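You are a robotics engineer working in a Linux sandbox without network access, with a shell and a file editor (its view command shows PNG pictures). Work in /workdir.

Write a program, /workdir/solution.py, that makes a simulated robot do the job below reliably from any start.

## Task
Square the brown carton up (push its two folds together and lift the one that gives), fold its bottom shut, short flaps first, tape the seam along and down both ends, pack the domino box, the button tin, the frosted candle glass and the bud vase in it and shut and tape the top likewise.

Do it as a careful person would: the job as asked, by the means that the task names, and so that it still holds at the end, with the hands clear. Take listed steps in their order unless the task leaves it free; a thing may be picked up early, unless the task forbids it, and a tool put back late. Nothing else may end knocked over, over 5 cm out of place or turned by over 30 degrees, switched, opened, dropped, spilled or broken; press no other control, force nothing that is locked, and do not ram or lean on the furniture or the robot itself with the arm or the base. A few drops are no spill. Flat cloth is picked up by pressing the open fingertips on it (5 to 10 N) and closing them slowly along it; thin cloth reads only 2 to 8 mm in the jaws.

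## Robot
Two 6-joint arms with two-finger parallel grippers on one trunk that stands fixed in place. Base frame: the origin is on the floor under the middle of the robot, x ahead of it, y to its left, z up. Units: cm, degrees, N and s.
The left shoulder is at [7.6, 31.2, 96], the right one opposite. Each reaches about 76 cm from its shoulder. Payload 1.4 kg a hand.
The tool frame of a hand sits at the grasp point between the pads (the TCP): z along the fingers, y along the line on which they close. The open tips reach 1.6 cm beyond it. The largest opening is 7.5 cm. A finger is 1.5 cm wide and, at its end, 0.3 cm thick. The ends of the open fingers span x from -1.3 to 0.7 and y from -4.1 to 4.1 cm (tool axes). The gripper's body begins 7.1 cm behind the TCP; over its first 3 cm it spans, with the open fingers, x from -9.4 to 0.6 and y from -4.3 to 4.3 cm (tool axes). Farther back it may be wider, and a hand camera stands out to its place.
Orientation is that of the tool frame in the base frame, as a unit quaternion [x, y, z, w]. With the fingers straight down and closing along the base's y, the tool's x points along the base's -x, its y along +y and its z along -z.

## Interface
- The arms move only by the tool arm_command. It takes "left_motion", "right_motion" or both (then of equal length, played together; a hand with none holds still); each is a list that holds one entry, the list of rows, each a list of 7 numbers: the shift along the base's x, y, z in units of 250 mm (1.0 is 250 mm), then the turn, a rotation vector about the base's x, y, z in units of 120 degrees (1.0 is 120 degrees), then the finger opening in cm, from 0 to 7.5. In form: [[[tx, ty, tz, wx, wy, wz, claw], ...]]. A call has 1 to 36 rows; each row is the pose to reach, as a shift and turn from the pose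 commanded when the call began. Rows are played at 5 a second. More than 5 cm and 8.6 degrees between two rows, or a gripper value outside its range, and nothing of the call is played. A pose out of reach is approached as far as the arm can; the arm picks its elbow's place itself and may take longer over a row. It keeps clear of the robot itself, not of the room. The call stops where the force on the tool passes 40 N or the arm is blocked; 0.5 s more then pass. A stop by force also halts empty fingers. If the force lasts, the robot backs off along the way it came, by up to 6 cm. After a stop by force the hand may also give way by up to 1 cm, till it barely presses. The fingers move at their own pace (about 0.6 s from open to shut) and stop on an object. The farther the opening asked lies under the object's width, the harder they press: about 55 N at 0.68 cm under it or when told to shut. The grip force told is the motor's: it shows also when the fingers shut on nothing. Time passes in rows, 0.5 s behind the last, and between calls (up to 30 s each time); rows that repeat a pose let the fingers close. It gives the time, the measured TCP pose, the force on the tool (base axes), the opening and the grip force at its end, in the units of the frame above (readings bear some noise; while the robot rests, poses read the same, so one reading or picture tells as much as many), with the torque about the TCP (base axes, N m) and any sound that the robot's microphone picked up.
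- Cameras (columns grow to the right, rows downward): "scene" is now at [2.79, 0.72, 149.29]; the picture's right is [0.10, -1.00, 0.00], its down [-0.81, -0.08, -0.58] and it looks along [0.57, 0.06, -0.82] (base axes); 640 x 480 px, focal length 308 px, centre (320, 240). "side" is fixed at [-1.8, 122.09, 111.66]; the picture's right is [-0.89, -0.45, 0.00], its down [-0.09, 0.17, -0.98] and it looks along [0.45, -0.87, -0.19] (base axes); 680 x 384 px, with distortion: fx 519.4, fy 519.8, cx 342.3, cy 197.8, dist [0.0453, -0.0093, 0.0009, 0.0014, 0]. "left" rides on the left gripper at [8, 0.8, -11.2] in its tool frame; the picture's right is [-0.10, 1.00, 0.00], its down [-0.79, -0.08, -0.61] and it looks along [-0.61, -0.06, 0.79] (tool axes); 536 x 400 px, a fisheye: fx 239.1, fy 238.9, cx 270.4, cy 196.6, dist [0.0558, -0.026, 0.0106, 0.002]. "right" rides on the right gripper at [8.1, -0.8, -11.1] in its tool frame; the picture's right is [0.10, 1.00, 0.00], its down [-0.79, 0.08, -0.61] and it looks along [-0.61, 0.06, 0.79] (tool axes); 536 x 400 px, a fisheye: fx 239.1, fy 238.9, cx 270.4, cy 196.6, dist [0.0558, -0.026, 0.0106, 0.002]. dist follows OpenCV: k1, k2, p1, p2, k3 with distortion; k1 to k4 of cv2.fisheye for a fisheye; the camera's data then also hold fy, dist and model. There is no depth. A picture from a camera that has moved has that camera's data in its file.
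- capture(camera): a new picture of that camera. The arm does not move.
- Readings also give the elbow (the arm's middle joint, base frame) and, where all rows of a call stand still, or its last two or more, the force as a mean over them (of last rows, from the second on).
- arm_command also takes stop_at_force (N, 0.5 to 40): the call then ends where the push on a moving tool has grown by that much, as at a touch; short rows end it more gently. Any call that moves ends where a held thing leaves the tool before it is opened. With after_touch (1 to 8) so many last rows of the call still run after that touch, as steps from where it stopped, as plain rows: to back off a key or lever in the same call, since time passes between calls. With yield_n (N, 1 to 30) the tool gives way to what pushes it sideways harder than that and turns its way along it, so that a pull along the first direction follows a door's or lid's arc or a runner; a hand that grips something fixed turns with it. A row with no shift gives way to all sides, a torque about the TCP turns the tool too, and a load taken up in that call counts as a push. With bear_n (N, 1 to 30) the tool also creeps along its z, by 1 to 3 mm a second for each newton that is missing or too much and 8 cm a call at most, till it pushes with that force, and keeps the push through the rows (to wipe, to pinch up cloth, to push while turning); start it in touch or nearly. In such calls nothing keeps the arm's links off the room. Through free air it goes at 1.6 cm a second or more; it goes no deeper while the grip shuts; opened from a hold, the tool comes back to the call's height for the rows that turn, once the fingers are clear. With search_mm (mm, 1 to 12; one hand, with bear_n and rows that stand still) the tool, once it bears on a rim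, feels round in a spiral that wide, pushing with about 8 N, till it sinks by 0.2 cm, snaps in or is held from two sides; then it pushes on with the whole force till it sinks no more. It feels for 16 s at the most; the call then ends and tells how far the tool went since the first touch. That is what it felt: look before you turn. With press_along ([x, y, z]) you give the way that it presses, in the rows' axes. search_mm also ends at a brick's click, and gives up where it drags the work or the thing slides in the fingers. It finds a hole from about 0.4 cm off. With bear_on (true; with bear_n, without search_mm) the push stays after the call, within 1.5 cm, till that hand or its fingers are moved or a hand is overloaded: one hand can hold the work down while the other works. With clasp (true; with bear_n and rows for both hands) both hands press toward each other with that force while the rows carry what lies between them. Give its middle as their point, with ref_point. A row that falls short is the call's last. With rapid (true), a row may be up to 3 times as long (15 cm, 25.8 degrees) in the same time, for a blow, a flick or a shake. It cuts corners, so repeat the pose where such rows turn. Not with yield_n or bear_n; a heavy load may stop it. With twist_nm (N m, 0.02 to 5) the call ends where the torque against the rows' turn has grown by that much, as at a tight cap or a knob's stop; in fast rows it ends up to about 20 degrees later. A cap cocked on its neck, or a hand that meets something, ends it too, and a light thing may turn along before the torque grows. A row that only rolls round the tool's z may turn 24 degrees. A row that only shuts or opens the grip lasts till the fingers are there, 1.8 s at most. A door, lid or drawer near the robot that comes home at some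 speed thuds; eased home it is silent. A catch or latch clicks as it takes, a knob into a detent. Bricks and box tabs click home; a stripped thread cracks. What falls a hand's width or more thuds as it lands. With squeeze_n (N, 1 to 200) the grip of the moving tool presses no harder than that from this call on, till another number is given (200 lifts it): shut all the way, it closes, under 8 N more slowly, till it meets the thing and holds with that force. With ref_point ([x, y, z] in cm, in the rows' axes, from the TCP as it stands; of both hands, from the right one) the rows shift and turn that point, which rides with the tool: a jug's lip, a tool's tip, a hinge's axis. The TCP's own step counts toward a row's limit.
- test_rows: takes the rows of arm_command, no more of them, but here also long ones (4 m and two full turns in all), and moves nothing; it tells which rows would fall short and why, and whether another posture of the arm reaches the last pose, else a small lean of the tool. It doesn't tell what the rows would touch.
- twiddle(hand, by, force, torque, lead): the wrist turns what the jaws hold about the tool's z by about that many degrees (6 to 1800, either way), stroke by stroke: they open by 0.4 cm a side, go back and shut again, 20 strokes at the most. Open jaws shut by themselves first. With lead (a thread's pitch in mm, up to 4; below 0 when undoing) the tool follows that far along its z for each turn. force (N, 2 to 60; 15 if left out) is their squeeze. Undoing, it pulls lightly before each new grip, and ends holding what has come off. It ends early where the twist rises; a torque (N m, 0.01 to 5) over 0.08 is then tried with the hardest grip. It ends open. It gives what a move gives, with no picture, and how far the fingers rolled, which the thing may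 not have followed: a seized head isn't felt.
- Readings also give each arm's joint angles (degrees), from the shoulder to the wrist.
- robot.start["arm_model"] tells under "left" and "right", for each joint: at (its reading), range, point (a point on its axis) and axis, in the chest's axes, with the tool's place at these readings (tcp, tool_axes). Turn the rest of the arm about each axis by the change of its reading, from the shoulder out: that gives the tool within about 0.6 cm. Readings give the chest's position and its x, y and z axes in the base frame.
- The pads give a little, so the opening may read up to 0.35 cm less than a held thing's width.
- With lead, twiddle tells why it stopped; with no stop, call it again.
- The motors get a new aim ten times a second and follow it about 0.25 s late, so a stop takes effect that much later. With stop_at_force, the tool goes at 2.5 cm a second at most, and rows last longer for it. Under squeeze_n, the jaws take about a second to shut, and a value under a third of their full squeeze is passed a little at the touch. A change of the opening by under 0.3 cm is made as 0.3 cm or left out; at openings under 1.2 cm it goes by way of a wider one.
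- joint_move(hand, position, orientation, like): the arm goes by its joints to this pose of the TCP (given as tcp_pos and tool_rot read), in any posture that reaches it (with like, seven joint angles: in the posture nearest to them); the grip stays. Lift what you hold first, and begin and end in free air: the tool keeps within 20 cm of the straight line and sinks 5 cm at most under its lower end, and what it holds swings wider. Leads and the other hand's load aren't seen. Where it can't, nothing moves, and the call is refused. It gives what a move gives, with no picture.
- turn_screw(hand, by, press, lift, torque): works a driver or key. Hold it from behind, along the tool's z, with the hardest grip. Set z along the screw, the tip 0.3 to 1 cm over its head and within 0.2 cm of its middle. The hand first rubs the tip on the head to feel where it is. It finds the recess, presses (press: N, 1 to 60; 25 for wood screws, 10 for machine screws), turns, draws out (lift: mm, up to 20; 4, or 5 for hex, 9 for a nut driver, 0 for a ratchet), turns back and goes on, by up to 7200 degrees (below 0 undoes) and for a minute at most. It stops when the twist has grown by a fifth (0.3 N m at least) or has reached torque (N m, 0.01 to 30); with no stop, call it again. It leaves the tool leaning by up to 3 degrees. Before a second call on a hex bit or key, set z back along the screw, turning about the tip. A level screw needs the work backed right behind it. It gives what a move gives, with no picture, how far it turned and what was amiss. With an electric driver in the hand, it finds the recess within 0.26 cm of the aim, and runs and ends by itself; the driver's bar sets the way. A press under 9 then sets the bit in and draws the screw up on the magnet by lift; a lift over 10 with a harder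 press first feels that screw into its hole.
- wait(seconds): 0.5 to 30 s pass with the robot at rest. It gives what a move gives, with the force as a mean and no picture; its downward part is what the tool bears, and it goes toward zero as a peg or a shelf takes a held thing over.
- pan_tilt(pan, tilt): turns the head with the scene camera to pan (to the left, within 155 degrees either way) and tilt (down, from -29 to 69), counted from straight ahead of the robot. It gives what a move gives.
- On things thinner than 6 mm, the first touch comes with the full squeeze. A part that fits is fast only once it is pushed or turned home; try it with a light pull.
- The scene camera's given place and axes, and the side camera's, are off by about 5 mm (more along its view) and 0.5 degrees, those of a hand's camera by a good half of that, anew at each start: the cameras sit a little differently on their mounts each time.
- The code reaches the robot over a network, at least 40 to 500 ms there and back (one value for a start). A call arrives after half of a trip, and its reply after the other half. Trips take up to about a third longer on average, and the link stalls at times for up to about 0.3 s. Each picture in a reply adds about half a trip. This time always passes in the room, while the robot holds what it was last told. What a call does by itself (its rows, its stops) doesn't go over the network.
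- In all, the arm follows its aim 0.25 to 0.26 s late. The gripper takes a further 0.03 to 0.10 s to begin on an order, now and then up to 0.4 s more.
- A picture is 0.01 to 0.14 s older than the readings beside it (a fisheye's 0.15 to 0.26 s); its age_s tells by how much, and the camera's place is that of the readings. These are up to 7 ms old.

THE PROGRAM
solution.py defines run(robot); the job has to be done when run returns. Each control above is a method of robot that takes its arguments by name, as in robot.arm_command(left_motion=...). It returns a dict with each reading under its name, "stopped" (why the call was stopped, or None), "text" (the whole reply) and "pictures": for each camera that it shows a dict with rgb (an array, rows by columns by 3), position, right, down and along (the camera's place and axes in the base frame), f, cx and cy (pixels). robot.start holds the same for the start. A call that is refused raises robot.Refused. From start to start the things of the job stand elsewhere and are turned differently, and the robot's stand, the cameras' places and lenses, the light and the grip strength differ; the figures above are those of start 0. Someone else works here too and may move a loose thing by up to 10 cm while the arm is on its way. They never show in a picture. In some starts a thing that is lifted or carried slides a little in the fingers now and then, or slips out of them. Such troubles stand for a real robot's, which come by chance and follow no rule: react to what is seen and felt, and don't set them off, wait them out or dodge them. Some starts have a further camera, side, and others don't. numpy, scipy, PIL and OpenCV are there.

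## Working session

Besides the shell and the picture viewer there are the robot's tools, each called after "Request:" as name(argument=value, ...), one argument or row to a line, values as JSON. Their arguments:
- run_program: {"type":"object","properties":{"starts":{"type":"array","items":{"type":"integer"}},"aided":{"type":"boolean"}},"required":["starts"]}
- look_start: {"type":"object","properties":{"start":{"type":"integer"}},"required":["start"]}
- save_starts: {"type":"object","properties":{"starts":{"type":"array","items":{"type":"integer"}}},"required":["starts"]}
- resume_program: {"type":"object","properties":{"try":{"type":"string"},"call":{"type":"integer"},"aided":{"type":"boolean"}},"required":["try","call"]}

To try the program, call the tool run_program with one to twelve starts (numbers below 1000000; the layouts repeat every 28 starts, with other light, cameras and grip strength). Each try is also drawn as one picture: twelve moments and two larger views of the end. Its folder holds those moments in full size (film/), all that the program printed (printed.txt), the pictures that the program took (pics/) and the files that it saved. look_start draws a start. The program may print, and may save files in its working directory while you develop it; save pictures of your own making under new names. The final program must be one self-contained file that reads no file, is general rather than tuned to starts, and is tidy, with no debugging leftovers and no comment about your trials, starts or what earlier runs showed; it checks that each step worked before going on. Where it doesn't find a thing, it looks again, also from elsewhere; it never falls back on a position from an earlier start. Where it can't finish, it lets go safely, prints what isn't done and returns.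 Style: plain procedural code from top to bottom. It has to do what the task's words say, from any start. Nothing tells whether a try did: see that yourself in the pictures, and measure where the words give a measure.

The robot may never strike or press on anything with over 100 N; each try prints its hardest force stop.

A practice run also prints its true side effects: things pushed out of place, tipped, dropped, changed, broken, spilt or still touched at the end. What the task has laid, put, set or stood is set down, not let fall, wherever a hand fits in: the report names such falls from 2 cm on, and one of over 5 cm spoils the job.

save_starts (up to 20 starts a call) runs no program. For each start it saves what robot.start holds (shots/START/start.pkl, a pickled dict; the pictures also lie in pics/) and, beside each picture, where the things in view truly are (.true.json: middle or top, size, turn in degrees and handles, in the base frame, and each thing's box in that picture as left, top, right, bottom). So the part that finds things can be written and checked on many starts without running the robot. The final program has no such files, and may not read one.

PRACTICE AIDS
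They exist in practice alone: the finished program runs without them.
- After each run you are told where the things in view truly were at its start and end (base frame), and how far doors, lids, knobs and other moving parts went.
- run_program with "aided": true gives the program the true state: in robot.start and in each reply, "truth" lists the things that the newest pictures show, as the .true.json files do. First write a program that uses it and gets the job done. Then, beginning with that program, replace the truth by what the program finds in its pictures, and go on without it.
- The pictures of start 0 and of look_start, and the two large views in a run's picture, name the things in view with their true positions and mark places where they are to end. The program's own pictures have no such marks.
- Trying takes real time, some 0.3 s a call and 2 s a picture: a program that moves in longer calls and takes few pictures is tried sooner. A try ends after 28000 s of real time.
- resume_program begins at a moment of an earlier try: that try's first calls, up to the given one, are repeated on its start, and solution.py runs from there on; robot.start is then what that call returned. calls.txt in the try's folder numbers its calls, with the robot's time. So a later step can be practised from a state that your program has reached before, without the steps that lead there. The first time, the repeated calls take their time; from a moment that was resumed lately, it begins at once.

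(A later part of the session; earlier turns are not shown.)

View /workdir/runs/107_start5/film.png

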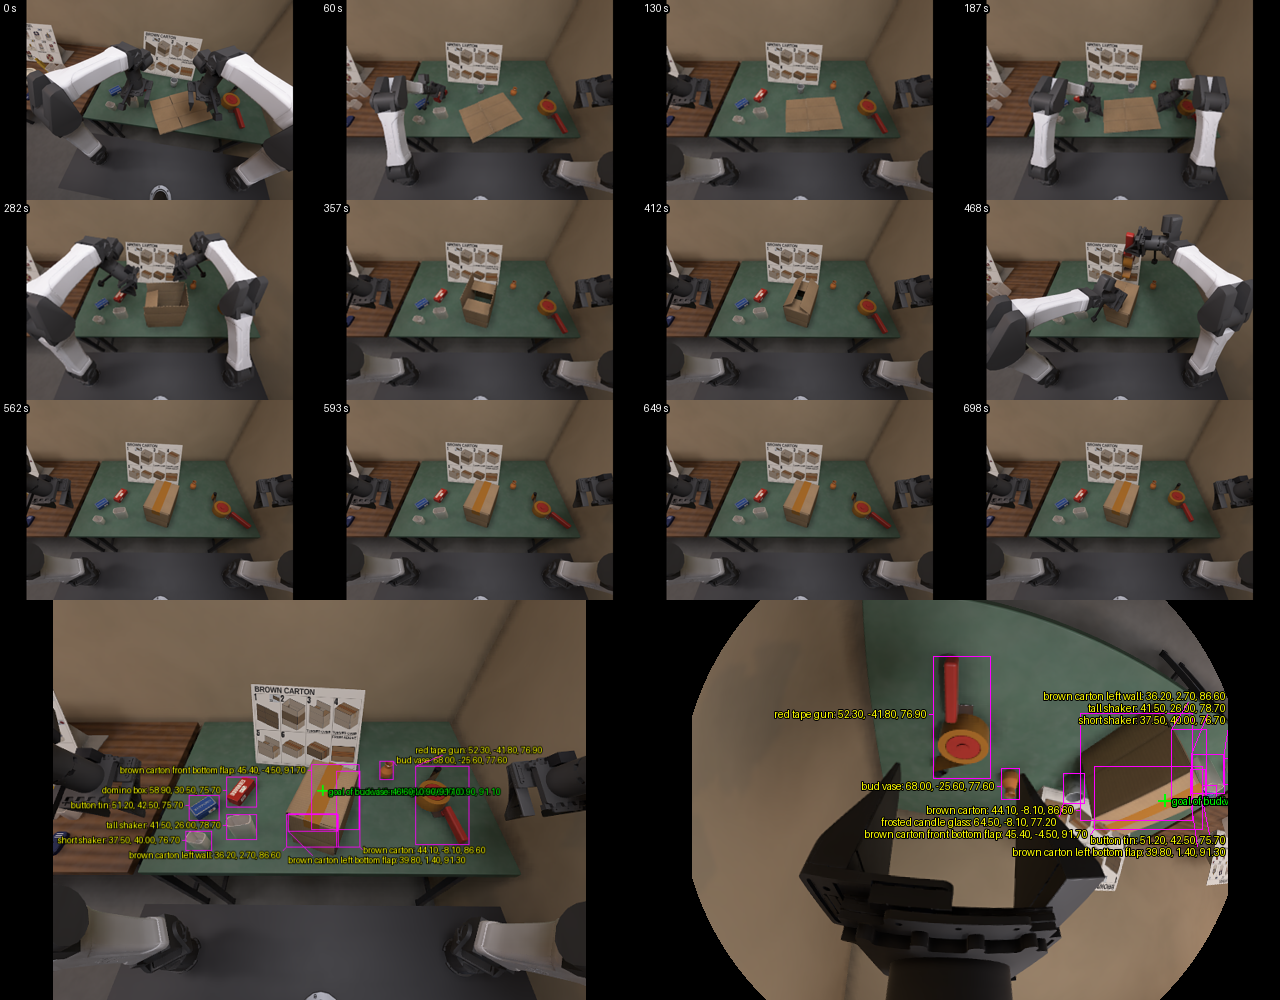

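```bash
cd /workdir && wc -l src/*.py && cat src/10_kin.py src/20_motion.py
```

```text
  175 src/10_kin.py
  134 src/20_motion.py
   41 src/30_world.py
  352 src/32_vision.py
  105 src/35_hands.py
  244 src/40_carton.py
   61 src/42_turn.py
  151 src/45_tape.py
  181 src/50_things.py
  256 src/60_job.py
 1700 total
"""Makes up a flat carton, tapes its bottom, packs four things in it, and shuts and tapes its top.

Lengths are in cm, angles in degrees, forces in N. A pose is (place, axes) or (place, axes, opening).
"""
import itertools

import cv2
import numpy as np
from scipy import ndimage, optimize
from scipy.spatial.transform import Rotation

X, Y, Z = np.eye(3)
TABLE = 74.0
SIDE = {'left': 1.0, 'right': -1.0}
OTHER = {'left': 'right', 'right': 'left'}
DOWN = np.diag([-1.0, 1.0, -1.0])


class Trouble(Exception):
    """A step did not work."""


# ---------------------------------------------------------------- geometry

def vec(*numbers):
    return np.array(numbers, float)


def unit(v):
    return np.asarray(v, float) / np.linalg.norm(v)


def sin(angle):
    return np.sin(np.radians(angle))


def cos(angle):
    return np.cos(np.radians(angle))


def bearing(v):
    return np.degrees(np.arctan2(v[1], v[0]))


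def wrap(angle, period=360):
    return (angle + period / 2) % period - period / 2


def turned(v):
    return cv2.Rodrigues(np.radians(v))[0]


def rot(axis, angle):
    return turned(unit(axis) * angle)


def rotvec(R):
    return Rotation.from_matrix(R).as_rotvec(degrees=True)


def frame(z, x):
    """Tool axes with the fingers along z and the camera side as near to x as may be."""
    z = unit(z)
    x = unit(x - z * np.dot(x, z))
    return np.column_stack([x, np.cross(z, x), z])


def leaning(toward, lean):
    """Tool axes with the fingers down, but pointing toward this side by lean; the camera is on the other side."""
    return frame(toward * sin(lean) - Z * cos(lean), -toward)


# ---------------------------------------------------------------- the arms

LOW = vec(-148, -88, 2, -88, 2, -118)
HIGH = vec(173, 118, 175, 88, 178, 118)
STIFFNESS = vec(80, 80, 80, 10, 10, 10)


def joints_for(hand, p, R):
    """The six joint angles of a pose, and the degrees left to the nearest joint's end (below 0: out of reach)."""
    s = SIDE[hand]
    w = p - 16.63 * R[:, 2] - 4.4 * R[:, 0] - vec(6, 30 * s, 96)
    pan = bearing(w)
    A = rot(Z, -pan) @ R
    pitch = bearing((A[2, 2], A[0, 2])) % 360
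    lean = np.degrees(np.arcsin(np.clip(A[1, 2], -1, 1)))
    out, up = np.hypot(w[0], w[1]) - 2 - 7.4 * sin(pitch), w[2] - 7.4 * cos(pitch)
    stretch = (out ** 2 + up ** 2 - 26.4 ** 2 - 25.224 ** 2) / (2 * 26.4 * 25.224)
    bend = np.degrees(np.arccos(np.clip(stretch, -1, 1)))
    shoulder = bearing((up, out)) - bearing((26.4 + 25.224 * cos(bend), 25.224 * sin(bend)))
    elbow = bend + 13.76
    roll = bearing(((rot(Y, pitch) @ rot(X, -lean)).T @ A)[:, 0])
    q = vec(-s * pan, shoulder, elbow, pitch - shoulder - elbow, 90 + s * lean, -s * roll)
    return q, min((q - LOW).min(), (HIGH - q).min(), bend - 10 if stretch < 1 else -10 - 100 * (stretch - 1))


def chain(hand, q):
    """The tool's place and axes at these joint angles, with a point on each joint's axis and that axis."""
    s = SIDE[hand]
    p, R = vec(6, 30 * s, 96), np.eye(3)
    links = (((0, 0, 0), -s * Z, 0), ((2, 0, 0), Y, 0), ((0, 0, 26.4), Y, 90), ((24.5, 0, 6), Y, 90),
             ((0, 0, -7.4), s * X, 90), ((0, 0, 0), s * Z, 0))
    points, axes = [], []
    for (shift, axis, zero), angle in zip(links, q):
        p = p + R @ shift
        points.append(p)
        axes.append(R @ axis)
        R = R @ turned(axis * (angle - zero))
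    return p + R @ vec(-4.4, 0, -16.63), R @ DOWN, np.array(points), np.array(axes)


def room(hand, p, R):
    return joints_for(hand, p, R)[1]


def reachable(hand, p, R, margin=3.0):
    """The tool's axes, turned as little as is needed for the arm to reach p."""
    for _ in range(30):
        if room(hand, p, R) >= margin:
            break
        R = max((rot(axis, d) @ R for axis in (X, Y, Z) for d in (-1.5, 1.5)), key=lambda Q: room(hand, p, Q))
    return R


def bending(hand, q, push, at):
    """How far the soft joints give when a point of the tool pushes with this force."""
    p, R, points, axes = chain(hand, q)
    return np.degrees(np.cross(axes, (p + R @ at - points) / 100) @ push / STIFFNESS)


def loaded(hand, p, R, push, at=(0, 0, 1.3)):
    """The pose to ask for so that the arm rests at p, R while a point of the tool pushes with this force."""
    q = joints_for(hand, p, R)[0]
    return chain(hand, q + bending(hand, q, push, at))[:2]


def tips_at(hand, tip, R, opening, push=(0, 0, 0)):
    """The pose that puts the point between the fingertips at tip, pushing with this force."""
    R = reachable(hand, tip - 1.5 * R[:, 2], R, 5)
    return (*loaded(hand, tip - 1.5 * R[:, 2], R, push), opening)


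def hand_balls(hand, p, R, opening):
    """Balls (x, y, z, radius) that fill the fingers, the hand, its camera and the wrist."""
    balls = []
    for z, back, half in ((1.3, -0.7, 0.2), (0.2, -1.8, 0.35), (-1.2, -3.0, 0.55), (-2.8, -4.4, 0.75),
                          (-4.4, -6.0, 0.95), (-6.0, -8.3, 1.15)):
        for x in np.linspace(0.6 - half, back, int(2 - back / 1.3)):
            balls += [(x, s * (opening / 2 + half), z, half) for s in (1, -1)]
    balls += [(x, y, -8.0, 0.95) for x in np.linspace(-8.6, -0.2, 6) for y in np.linspace(-3.5, 3.5, 5)]
    balls += [(-4.4, 0, z, 3.0) for z in (-11, -13, -15, -17.5)] + [(-8.2, 0, -9.6, 1.5)]
    balls += [(x, 0.6 * SIDE[hand], -11.8, 0.6) for x in (0, 1.5, 3, 4.5, 6)] + [(8.4, 0.8 * SIDE[hand], -11.8, 1.9)]
    balls = np.array(balls)
    balls[:, :3] = p + balls[:, :3] @ R.T
    return balls


def arm_balls(hand, p, R):
    """Balls that fill the wrist motor and the two long links."""
    _, _, points, axes = chain(hand, joints_for(hand, p, R)[0])
    balls = [(*(points[4] + SIDE[hand] * d * axes[4]), 4.0) for d in (0.0, 4.0, 8.0)]
    for a, b in ((3, 2), (2, 1)):
        balls += [(*(points[a] + f * (points[b] - points[a])), 4.5) for f in np.linspace(0, 1, 7)]
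    return np.array(balls)


def gap_to_block(balls, middle, axes, half):
    """The least distance from the balls to a block (below 0 inside it)."""
    d = np.abs((balls[:, :3] - middle) @ axes) - half
    return (np.linalg.norm(np.maximum(d, 0), axis=1) + np.minimum(d.max(1), 0) - balls[:, 3]).min()


def gap_to_trunk(balls):
    return (np.maximum(balls[:, 0] - 16.5, balls[:, 2] - 91.5) - balls[:, 3]).min()


# ---------------------------------------------------------------- moving

LINK = {}       # the robot and its last reply
AIM = {}        # for each hand: the pose that is wanted
SENT = {}       # the pose that was commanded for it
HEADING = {}    # the way that each joint last went, from -1 to 1
LOAD = {}       # the weight in the hand, and its place in the tool's axes
TAKEN = {}      # the pose at which the hand took that weight up
EMPTY = (0.0, np.zeros(3))


def begin(robot):
    LINK.update(robot=robot, reply=robot.start)
    for hand in SIDE:
        AIM[hand] = (*pose(hand), float(np.clip(opening(hand), 0, 7.5)))
        SENT[hand] = pose(hand)
        HEADING[hand], LOAD[hand] = np.zeros(6), EMPTY


def call(name, **arguments):
    robot = LINK['robot']
    try:
        reply = getattr(robot, name)(**arguments)
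    except robot.Refused as refusal:
        raise Trouble(f'the robot refused: {refusal}')
    if 'left_tcp_pos' in reply:
        LINK['reply'] = reply
    return reply


def pose(hand):
    reply = LINK['reply']
    return vec(*reply[hand + '_tcp_pos']), Rotation.from_quat(reply[hand + '_tool_rot']).as_matrix()


def opening(hand):
    return LINK['reply'][hand + '_gripper_width']


def between(a, b, f):
    return a[0] + f * (b[0] - a[0]), turned(f * rotvec(b[1] @ a[1].T)) @ a[1]


def rows_apart(a, b, shift, turn):
    return max(np.linalg.norm(b[0] - a[0]) / shift, np.linalg.norm(rotvec(b[1] @ a[1].T)) / turn)


def lead(hand, before, after):
    """The command that takes the hand to a pose: each joint is sent ahead by what friction and load keep it back."""
    q = joints_for(hand, *after[:2])[0]
    way = HEADING[hand] = np.clip(HEADING[hand] + (q - joints_for(hand, *before[:2])[0]) / 0.3, -1, 1)
    reach = np.linalg.norm(after[0][:2] - 10 * after[1][:2, 2] - vec(6, 30 * SIDE[hand]))
    lag = vec(0.25, 0.026 * reach, 0.6 if way[2] > 0 else 0.95, 1.2, 0.75, 0.75)
    q = q + way * lag + bending(hand, q, LOAD[hand][0] * Z, LOAD[hand][1])
    return (*chain(hand, np.clip(q, LOW + 0.5, HIGH - 0.5))[:2], after[2])


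def halt(hands, stopped):
    """After a call that ended early: makes the poses at which the hands stand their commanded ones, as a stop does."""
    for hand in hands:
        SENT[hand], AIM[hand], HEADING[hand] = pose(hand), (*pose(hand), AIM[hand][2]), np.zeros(6)
    for hand in () if stopped else hands:
        call('joint_move', hand=hand, position=SENT[hand][0].tolist(), like=LINK['reply'][hand + '_joint angles'],
             orientation=Rotation.from_matrix(SENT[hand][1]).as_quat().tolist())


def move(left=None, right=None, speed=20.0, turn=38.0, **how):
    """Takes one or both hands through their poses, in step with each other. Gives the sounds heard meanwhile."""
    ways = {hand: way if isinstance(way, list) else [way] for hand, way in (('left', left), ('right', right)) if way}
    track = {hand: [] for hand in ways}
    for k in range(max(map(len, ways.values()))):
        start = dict(AIM)
        goal = {hand: way[min(k, len(way) - 1)] for hand, way in ways.items()}
        count = int(max(rows_apart(start[hand], goal[hand], speed / 5, turn / 5) for hand in ways) + 0.999) or 1
        for f in np.arange(1, count + 1) / count:
            step = {}
            for hand in ways:
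                p, R = between(start[hand], goal[hand], f)
                before, AIM[hand] = AIM[hand], (p, reachable(hand, p, R), goal[hand][2])
                step[hand] = (track[hand][-1] if track[hand] else SENT[hand], lead(hand, before, AIM[hand]))
            parts = int(max(rows_apart(*pair, 4.9, 8.5) for pair in step.values())) + 1
            for hand, (a, b) in step.items():
                track[hand] += [(*between(a, b, part / parts), b[2]) for part in range(1, parts + 1)]
    sounds = ''
    for first in range(0, len(next(iter(track.values()))), 36):
        rows = {hand + '_motion': [[[*((p - SENT[hand][0]) / 25).tolist(), *(rotvec(R @ SENT[hand][1].T) / 120).tolist(),
                                     float(g)] for p, R, g in track[hand][first:first + 36]]] for hand in ways}
        reply = call('arm_command', **rows, **how)
        sounds += str(reply.get('heard', ''))
        if reply['stopped'] or 'out of reach' in reply['text']:
            halt(ways, reply['stopped'])
            raise Trouble(reply['stopped'] or 'a pose was out of reach')
        SENT.update({hand: track[hand][first:first + 36][-1][:2] for hand in ways})
    return sounds


def swing(hand, goal):
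    """Poses that take the hand to the goal by turning all joints evenly, without sagging on the way."""
    start = AIM[hand]
    q0, q1 = (joints_for(hand, *end[:2])[0] for end in (start, goal))
    count = int(np.abs(q1 - q0).max() / 12) + 1
    way = []
    for f in np.arange(1, count + 1) / count:
        p, R = chain(hand, q0 + f * (q1 - q0))[:2]
        way.append((vec(*p[:2], max(p[2], start[0][2] + f * (goal[0][2] - start[0][2]))), R, goal[2]))
    return way


def grip(hand, width, force=30):
    """Opens or shuts the fingers where they are, and tells how wide they stand."""
    move(**{hand: [(*AIM[hand][:2], width)] * 2}, squeeze_n=force)
    return opening(hand)


def rest(*hands):
    """Takes the hands out to the sides, where they hide little."""
    move(**{hand: swing(hand, (vec(30, 42 * SIDE[hand], 106), leaning(X, 20), 7.5)) for hand in hands}, speed=24)


def shifted(hand, by, width=None):
    p, R, g = AIM[hand]
    return p + by, R, g if width is None else width


def felt(hand, at=(0, 0, 1.3)):
    """The force with which a point of the tool pushes, from how far the joints stand off their aim."""
    p, R = pose(hand)
    q = joints_for(hand, p, R)[0]
    _, _, points, axes = chain(hand, q)
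    torque = STIFFNESS * np.radians(joints_for(hand, *AIM[hand][:2])[0] - q)
    trust = vec(1, 1, 1, 4, 6, 6)
    return np.linalg.lstsq(np.cross(axes, (p + R @ at - points) / 100) * trust[:, None], torque * trust, rcond=None)[0]
```

```bash
cd /workdir && cat src/42_turn.py src/45_tape.py
```

```text
# ---------------------------------------------------------------- turning the carton over

def on_corner(hand, at, Q, pitch, gap, push):
    """The pose with the outer pad on a long wall, so far from the point at; the other finger is before the end wall."""
    s = SIDE[hand]
    B = Q @ rot(Y, pitch) @ rot(Z, -42 * s)
    R = frame(B[:, 0], -B[:, 2])
    tip = at + s * gap * Q[:, 1]
    p = tip - 1.6 * B[:, 0] - 3.0 * s * B[:, 1]
    return (*loaded(hand, p, R, push * (0.1 * Z - s * Q[:, 1]), R.T @ (tip - p)), 6.0)


def steer(mid, A, to, B):
    """Takes the carton's near corners between both hands, and slides and turns it over the table."""
    def at(hand, f, back, up, gap, push):
        Q = turned(f * rotvec(B @ A.T)) @ A @ rot(Z, -90)
        return on_corner(hand, mid + f * (to - mid) + Q @ vec(-6.8 - back, 0, up), Q, 42, gap, push)

    def go(*steps, **how):
        move(**{hand: [at(hand, *step) for step in steps] for hand in SIDE}, **how); body()
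    move(**{hand: swing(hand, at(hand, 0, 3, 14, 11, 0)) + [at(hand, 0, 3, 3, 10, 0)] for hand in SIDE})
    go((0, 0, 1, 9, 0), (0, 0, 1, 7.9, 0), (0, 0, 1, 7.9, 4), speed=5)
    go(*[(f, 0, 1, 7.9, 4) for f in (0.25, 0.5, 0.75, 1)], speed=6, turn=20)
    go((1, 0, 1, 7.9, 0), (1, 2, 2, 10, 0), (1, 3, 14, 12, 0), speed=8)


def tip_over(mid, A, to):
    """Lifts the near end of the bottom-up carton between both hands, and stands the carton on its far end."""
    Q = A @ rot(Z, -90)
    ahead = Q[:, 0]

    def go(*steps, **how):
        move(**{hand: [on_corner(hand, at, Q, *step) for at, *step in steps] for hand in SIDE}, **how)
    start, end = mid - 7.3 * ahead + 0.5 * Z, vec(*to[:2], TABLE + 18.7)
    move(**{hand: swing(hand, on_corner(hand, start - 3 * ahead + 12 * Z, Q, 45, 11, 0)) for hand in SIDE})
    go((start - 3 * ahead + 3 * Z, 22, 10, 0), speed=12)
    go((start - 2.5 * ahead + 0.5 * Z, 16, 9.7, 0), speed=6)
    go(*[(start + 0.5 * ahead, 14, gap, push) for gap, push in ((9, 0), (7.9, 0), (7.9, 4))], speed=4); body()
    for f, up in ((0.1, 4), (0.3, 7), (0.5, 8), (0.75, 6), (1, 2.5)):
        go((start + f * (end - start) + up * Z, 14 + 76 * f, 7.9, 4.5), speed=8, turn=25); body()
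    go((end - 0.5 * Z, 90, 7.9, 4), speed=4); body()
    go((end, 90, 7.9, 0), (end + Z, 90, 10, 0), (end + 9 * Z, 70, 14, 0), speed=6); body()


def set_upright(root, A, to):
    """Pinches the upper short flap of the carton that stands on its end, and sets the carton on its bottom."""
    p, R = flap_grip(root, A, 8, 35)
    back = p - 7 * R[:, 2]
    move(right=swing('right', (back + 6 * Z, R, 7.5)))
    move(right=[(back + 0.5 * Z, R, 7.5), (p + 0.5 * Z, R, 7.5)], speed=8); body()
    pinch('right', 30); body()
    B, half = rot(Z, -90), rot(Z, (bearing(A[:, 0]) - 90) / 2)
    end = vec(*to[:2], TABLE + 10.05) + 11.17 * B[:, 0]
    steps = ((root + 5 * Z, A, 20), ((root + end) / 2 + 10 * Z, half, 60), (end + 6 * Z, B, 95))
    for step in steps:
        move(right=(*flap_grip(*step, 35), 0), speed=8, turn=30); body()
    move(right=(*flap_grip(end - 0.4 * Z, B, 92, 35), 0), speed=4); body()
    grip('right', 4)
    move(right=shifted('right', 8 * Z), speed=10); body()


# ---------------------------------------------------------------- the tape gun

# Points in the gun's own axes: toward its nose, toward its roll, and up as it lies on the table.
HANDLE = vec(-5.3, -1.72, -0.7)
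ROLLER = vec(14.1, -5.1, 0)
# The two holds on the gun: the point that is gripped, and the tool's axes.
CARRYING = (vec(-8.5, -1.72, -0.7), DOWN)
WORKING = (HANDLE, rot(Y, -10) @ DOWN @ rot(Z, 180))


def gun_grasp(place, point, axes):
    B = rot(Z, place[1])
    return vec(*place[0][:2], TABLE + 2.6) + B @ point, B @ axes


def gun_at(mid, A, spot, tilt, ahead=0.0, down=0.0, roller=ROLLER):
    """The pose with the roller at a spot (across, along, up) of the carton, pushing along the seam and down."""
    nose, roll = A @ vec(0, -cos(tilt), -sin(tilt)), A @ vec(0, -sin(tilt), cos(tilt))
    B = np.column_stack([nose, roll, np.cross(nose, roll)])
    push = ahead * A[:, 1] - down * Z
    return (*loaded('right', mid + A @ spot + B @ (HANDLE - roller), B @ WORKING[1], push, WORKING[1].T @ (roller - HANDLE)), 0)


def on_gun(points):
    """Where the arm's readings put these points of the gun in the hand."""
    p, R = pose('right')
    return p + (points - HANDLE) @ WORKING[1] @ R.T


def roller_astray(pic, A):
    """How far from where the arm's readings put it a picture shows the band of yellow tape under the roller."""
    band = on_gun(ROLLER + rounded((0.5, -2.4), (0.5, 2.4), middle=(0.7, -0.6)))
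    view = zoomed(pic, band, 5, 220)
    yellow = np.clip(-5 * view['tints'][..., 1] - 2, -1, 1)

    def worth(off):
        inside = paint(view, [band + A @ vec(*off, 0)]) > 0
        return yellow[inside].mean() - spill(yellow, inside) - 0.03 * np.abs(off).sum()
    starts = itertools.product((-2, 0, 2), range(-3, 4))
    off, shows = max((climb(worth, start, vec(0.8, 0.8)) for start in starts), key=lambda found: found[1])
    print('roller', off, shows * 10)
    return vec(*off, 0) * (shows > 0.15)


def tape_missing(mid, A):
    """How many cm of the seam and of the near end show no tape."""
    pic = picture('scene')
    line = [(0, along, 5.6) for along in np.arange(-10.5, 10.6, 0.5)] + [(0, 11.4, up) for up in np.arange(2, 4.6, 0.5)]
    pixels = project(pic, mid + (np.array(line)[:, None] + np.arange(-1.0, 1.1, 0.5)[:, None] * X) @ A.T).astype(np.float32)
    tape = cv2.remap(likeness(pic['tints'], 'orange').astype(np.float32), pixels[..., 0], pixels[..., 1], cv2.INTER_LINEAR)
    print('tape', ''.join('%d' % np.clip(5 * (v + 1), 0, 9) for v in tape.mean(1)))
    return 0.5 * (tape.mean(1) < 0.3).sum()


def tape(mid, A, strokes):
    """Holds the flaps shut and runs the gun up the far end, along the seam and down the near end.

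    The stroke is added to strokes once the far end is taped. Before each edge the push is taken off, or the soft
    arm would fling the roller over it."""
    roller = ROLLER.copy()  # where the roller truly is in the gun's axes, as far as that has been seen and felt
    trim = np.zeros(3)      # how much farther the arm has to be sent to get it to a spot
    sounds = []

    def go(along, up, tilt, ahead=0.0, down=0.0, free=(0, 0)):
        spot, droop = vec(0, along, up), 3 * (roller - ROLLER)[1]
        sounds.append(move(right=gun_at(mid, A, spot + trim, tilt + droop, ahead, down, roller), speed=5, turn=20))
        at = A.T @ (on_gun(roller) - mid)
        trim[:] = np.clip(trim + np.clip(spot - at, -2, 2) * vec(0.4, *free), -2.5, 2.5)
        roll_log((along, up, tilt, ahead, down), at, trim, sounds[-1] + ' ' + str(roller - ROLLER))
        if abs(at[0]) > 3 or (down and at[2] < 4):
            raise Trouble('the roller has left the seam')
        return at

    def truly_off(by):
        roller[:] += WORKING[1] @ pose('right')[1].T @ A @ by

    def pressing(tip, out, down, width):
        return tips_at('left', mid + A @ tip, leaning(-A @ out, 47), width, -down * Z)

    def astride_seam(along, up, down, width):
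        return pressing(vec(0, along, up), rot(Z, -24) @ Y, down, width)

    def beside_seam(across, up, down):
        return pressing(vec(across, -2, up), X, down, 6)

    # Shut the flaps, and see where the carton and the roller have got to.
    move(right=swing('right', gun_at(mid, A, vec(0, -15, 14), 80)), left=swing('left', astride_seam(6, 16, 0, 7.5)), speed=12, turn=30)
    move(left=[astride_seam(6, *step) for step in ((9.5, 0, 7.5), (7.5, 10, 7.5), (6, 16, 6), (6, 18, 5.5))], speed=6); angles()
    go(-10.5, 8.5, 80)
    go(-10.5, 8.0, 80)
    pic = picture('scene')
    _, shows, numbers = fit_carton(pic, vec(*carton_numbers()[:4], 90, 90, 90, 90))
    print('held', shows * 10, numbers, numbers[:3] - carton_numbers()[:3])
    if shows < 0.5 or numbers[4:6].min() < 75:
        raise Trouble('the flaps do not lie shut')
    expect(mid=numbers[:2], turn=numbers[2], flaps=[90, 90, 90, 90])
    mid, A = vec(*numbers[:2], mid[2]), rot(Z, numbers[2]); mark('aim')
    truly_off(roller_astray(pic, A) - (0.25, -0.5, 1.0)[len(strokes) % 3] * X)

    # The far end. Fresh tape is heard to rip off the roll; if it is not, the roller is too far to one side.
    go(-15, 7, 82)
    for dodge in (0, 1.1, -2.2):
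        truly_off(dodge * X)
        go(-14.5, 0, 84)
        go(-14.5, -1.2, 84, free=(0, 0.6))
        sounds.clear()
        at, up = go(-12.6, -1.2, 84, 7), -1.2
        while at[2] < 2.2 and up < 7:
            up += 1
            at = go(-12.6, up, 84, 7)
        if strokes or 'rip' in ''.join(sounds):
            break
        go(-13.5, up, 84)
    else:
        raise Trouble('the tape does not stick to the far end')
    strokes.append(mid)
    at = go(-12.6, up, 83, 1.5)
    truly_off(np.clip(-12.3 - at[1], -1.5, 1) * Y)
    while at[2] < 5.8 and up < 12:
        up += 0.8
        at = go(-12.6, up, 83, 1.5)

    # The seam. Halfway, the left hand makes way for the gun.
    for _ in range(4):
        if go(-9.6, 6.9, 80, 0, 0.5, (0.6, 0))[1] > -9.9:
            break
    for along, tilt, down in ((-9.4, 77, 4), (-9.2, 75, 8), (-6, 73, 9), (-3, 72, 9)):
        at = go(along, 6.7, tilt, 0, down, (0.6, 0))
    truly_off(vec(-0.15, 0, 6.5 - at[2])); mark('half')
    move(left=[astride_seam(7, 6, 0, 5.5), astride_seam(8, 8.5, 0, 5.5)], speed=8); angles()
    move(left=[shifted('left', 12 * A[:, 0], 6), beside_seam(13, 10, 0)])
    move(left=[beside_seam(6, 8, 0), beside_seam(6, 6, 0), beside_seam(6, 6, 22)], speed=6); angles()
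    for along, tilt, down in ((3, 55, 9), (7, 46, 9), (10.2, 41, 8)):
        truly_off((6.5 - go(along, 6.7, tilt, 0, down, (0.6, 0))[2]) * Z)

    # The near end, and a tilt that brings the blade to the tape.
    go(11.0, 6.7, 40, 0, 3)
    for along, up in ((14.2, 6.9), (14.2, 3.8), (13.4, 3.4)):
        go(along, up, 38, free=(0.6, 0.6 * (up < 5)))
    for up, push in ((3.3, 3), (3.3, 7), (1.5, 7), (0.2, 7), (0.2, 7), (0.2, 7)):
        if go(12.6, up, 38 if up > 3 else 41, -push, 0, (0, 0.6))[2] < 0.7:
            break
    sounds.clear()
    for tilt in (46, 51, 55):
        if 'snap' not in ''.join(sounds):
            go(12.6, 0.3, tilt, -6)
    move(right=gun_at(mid, A, vec(0, 16, 2), 50, roller=roller), speed=5)
    move(right=[gun_at(mid, A, vec(0, 17, 13), 55), gun_at(mid, A, vec(-15, 9, 14), 48)], speed=12)
    move(left=[beside_seam(6, 6, 0), beside_seam(9, 14, 0)], speed=8); angles()
```

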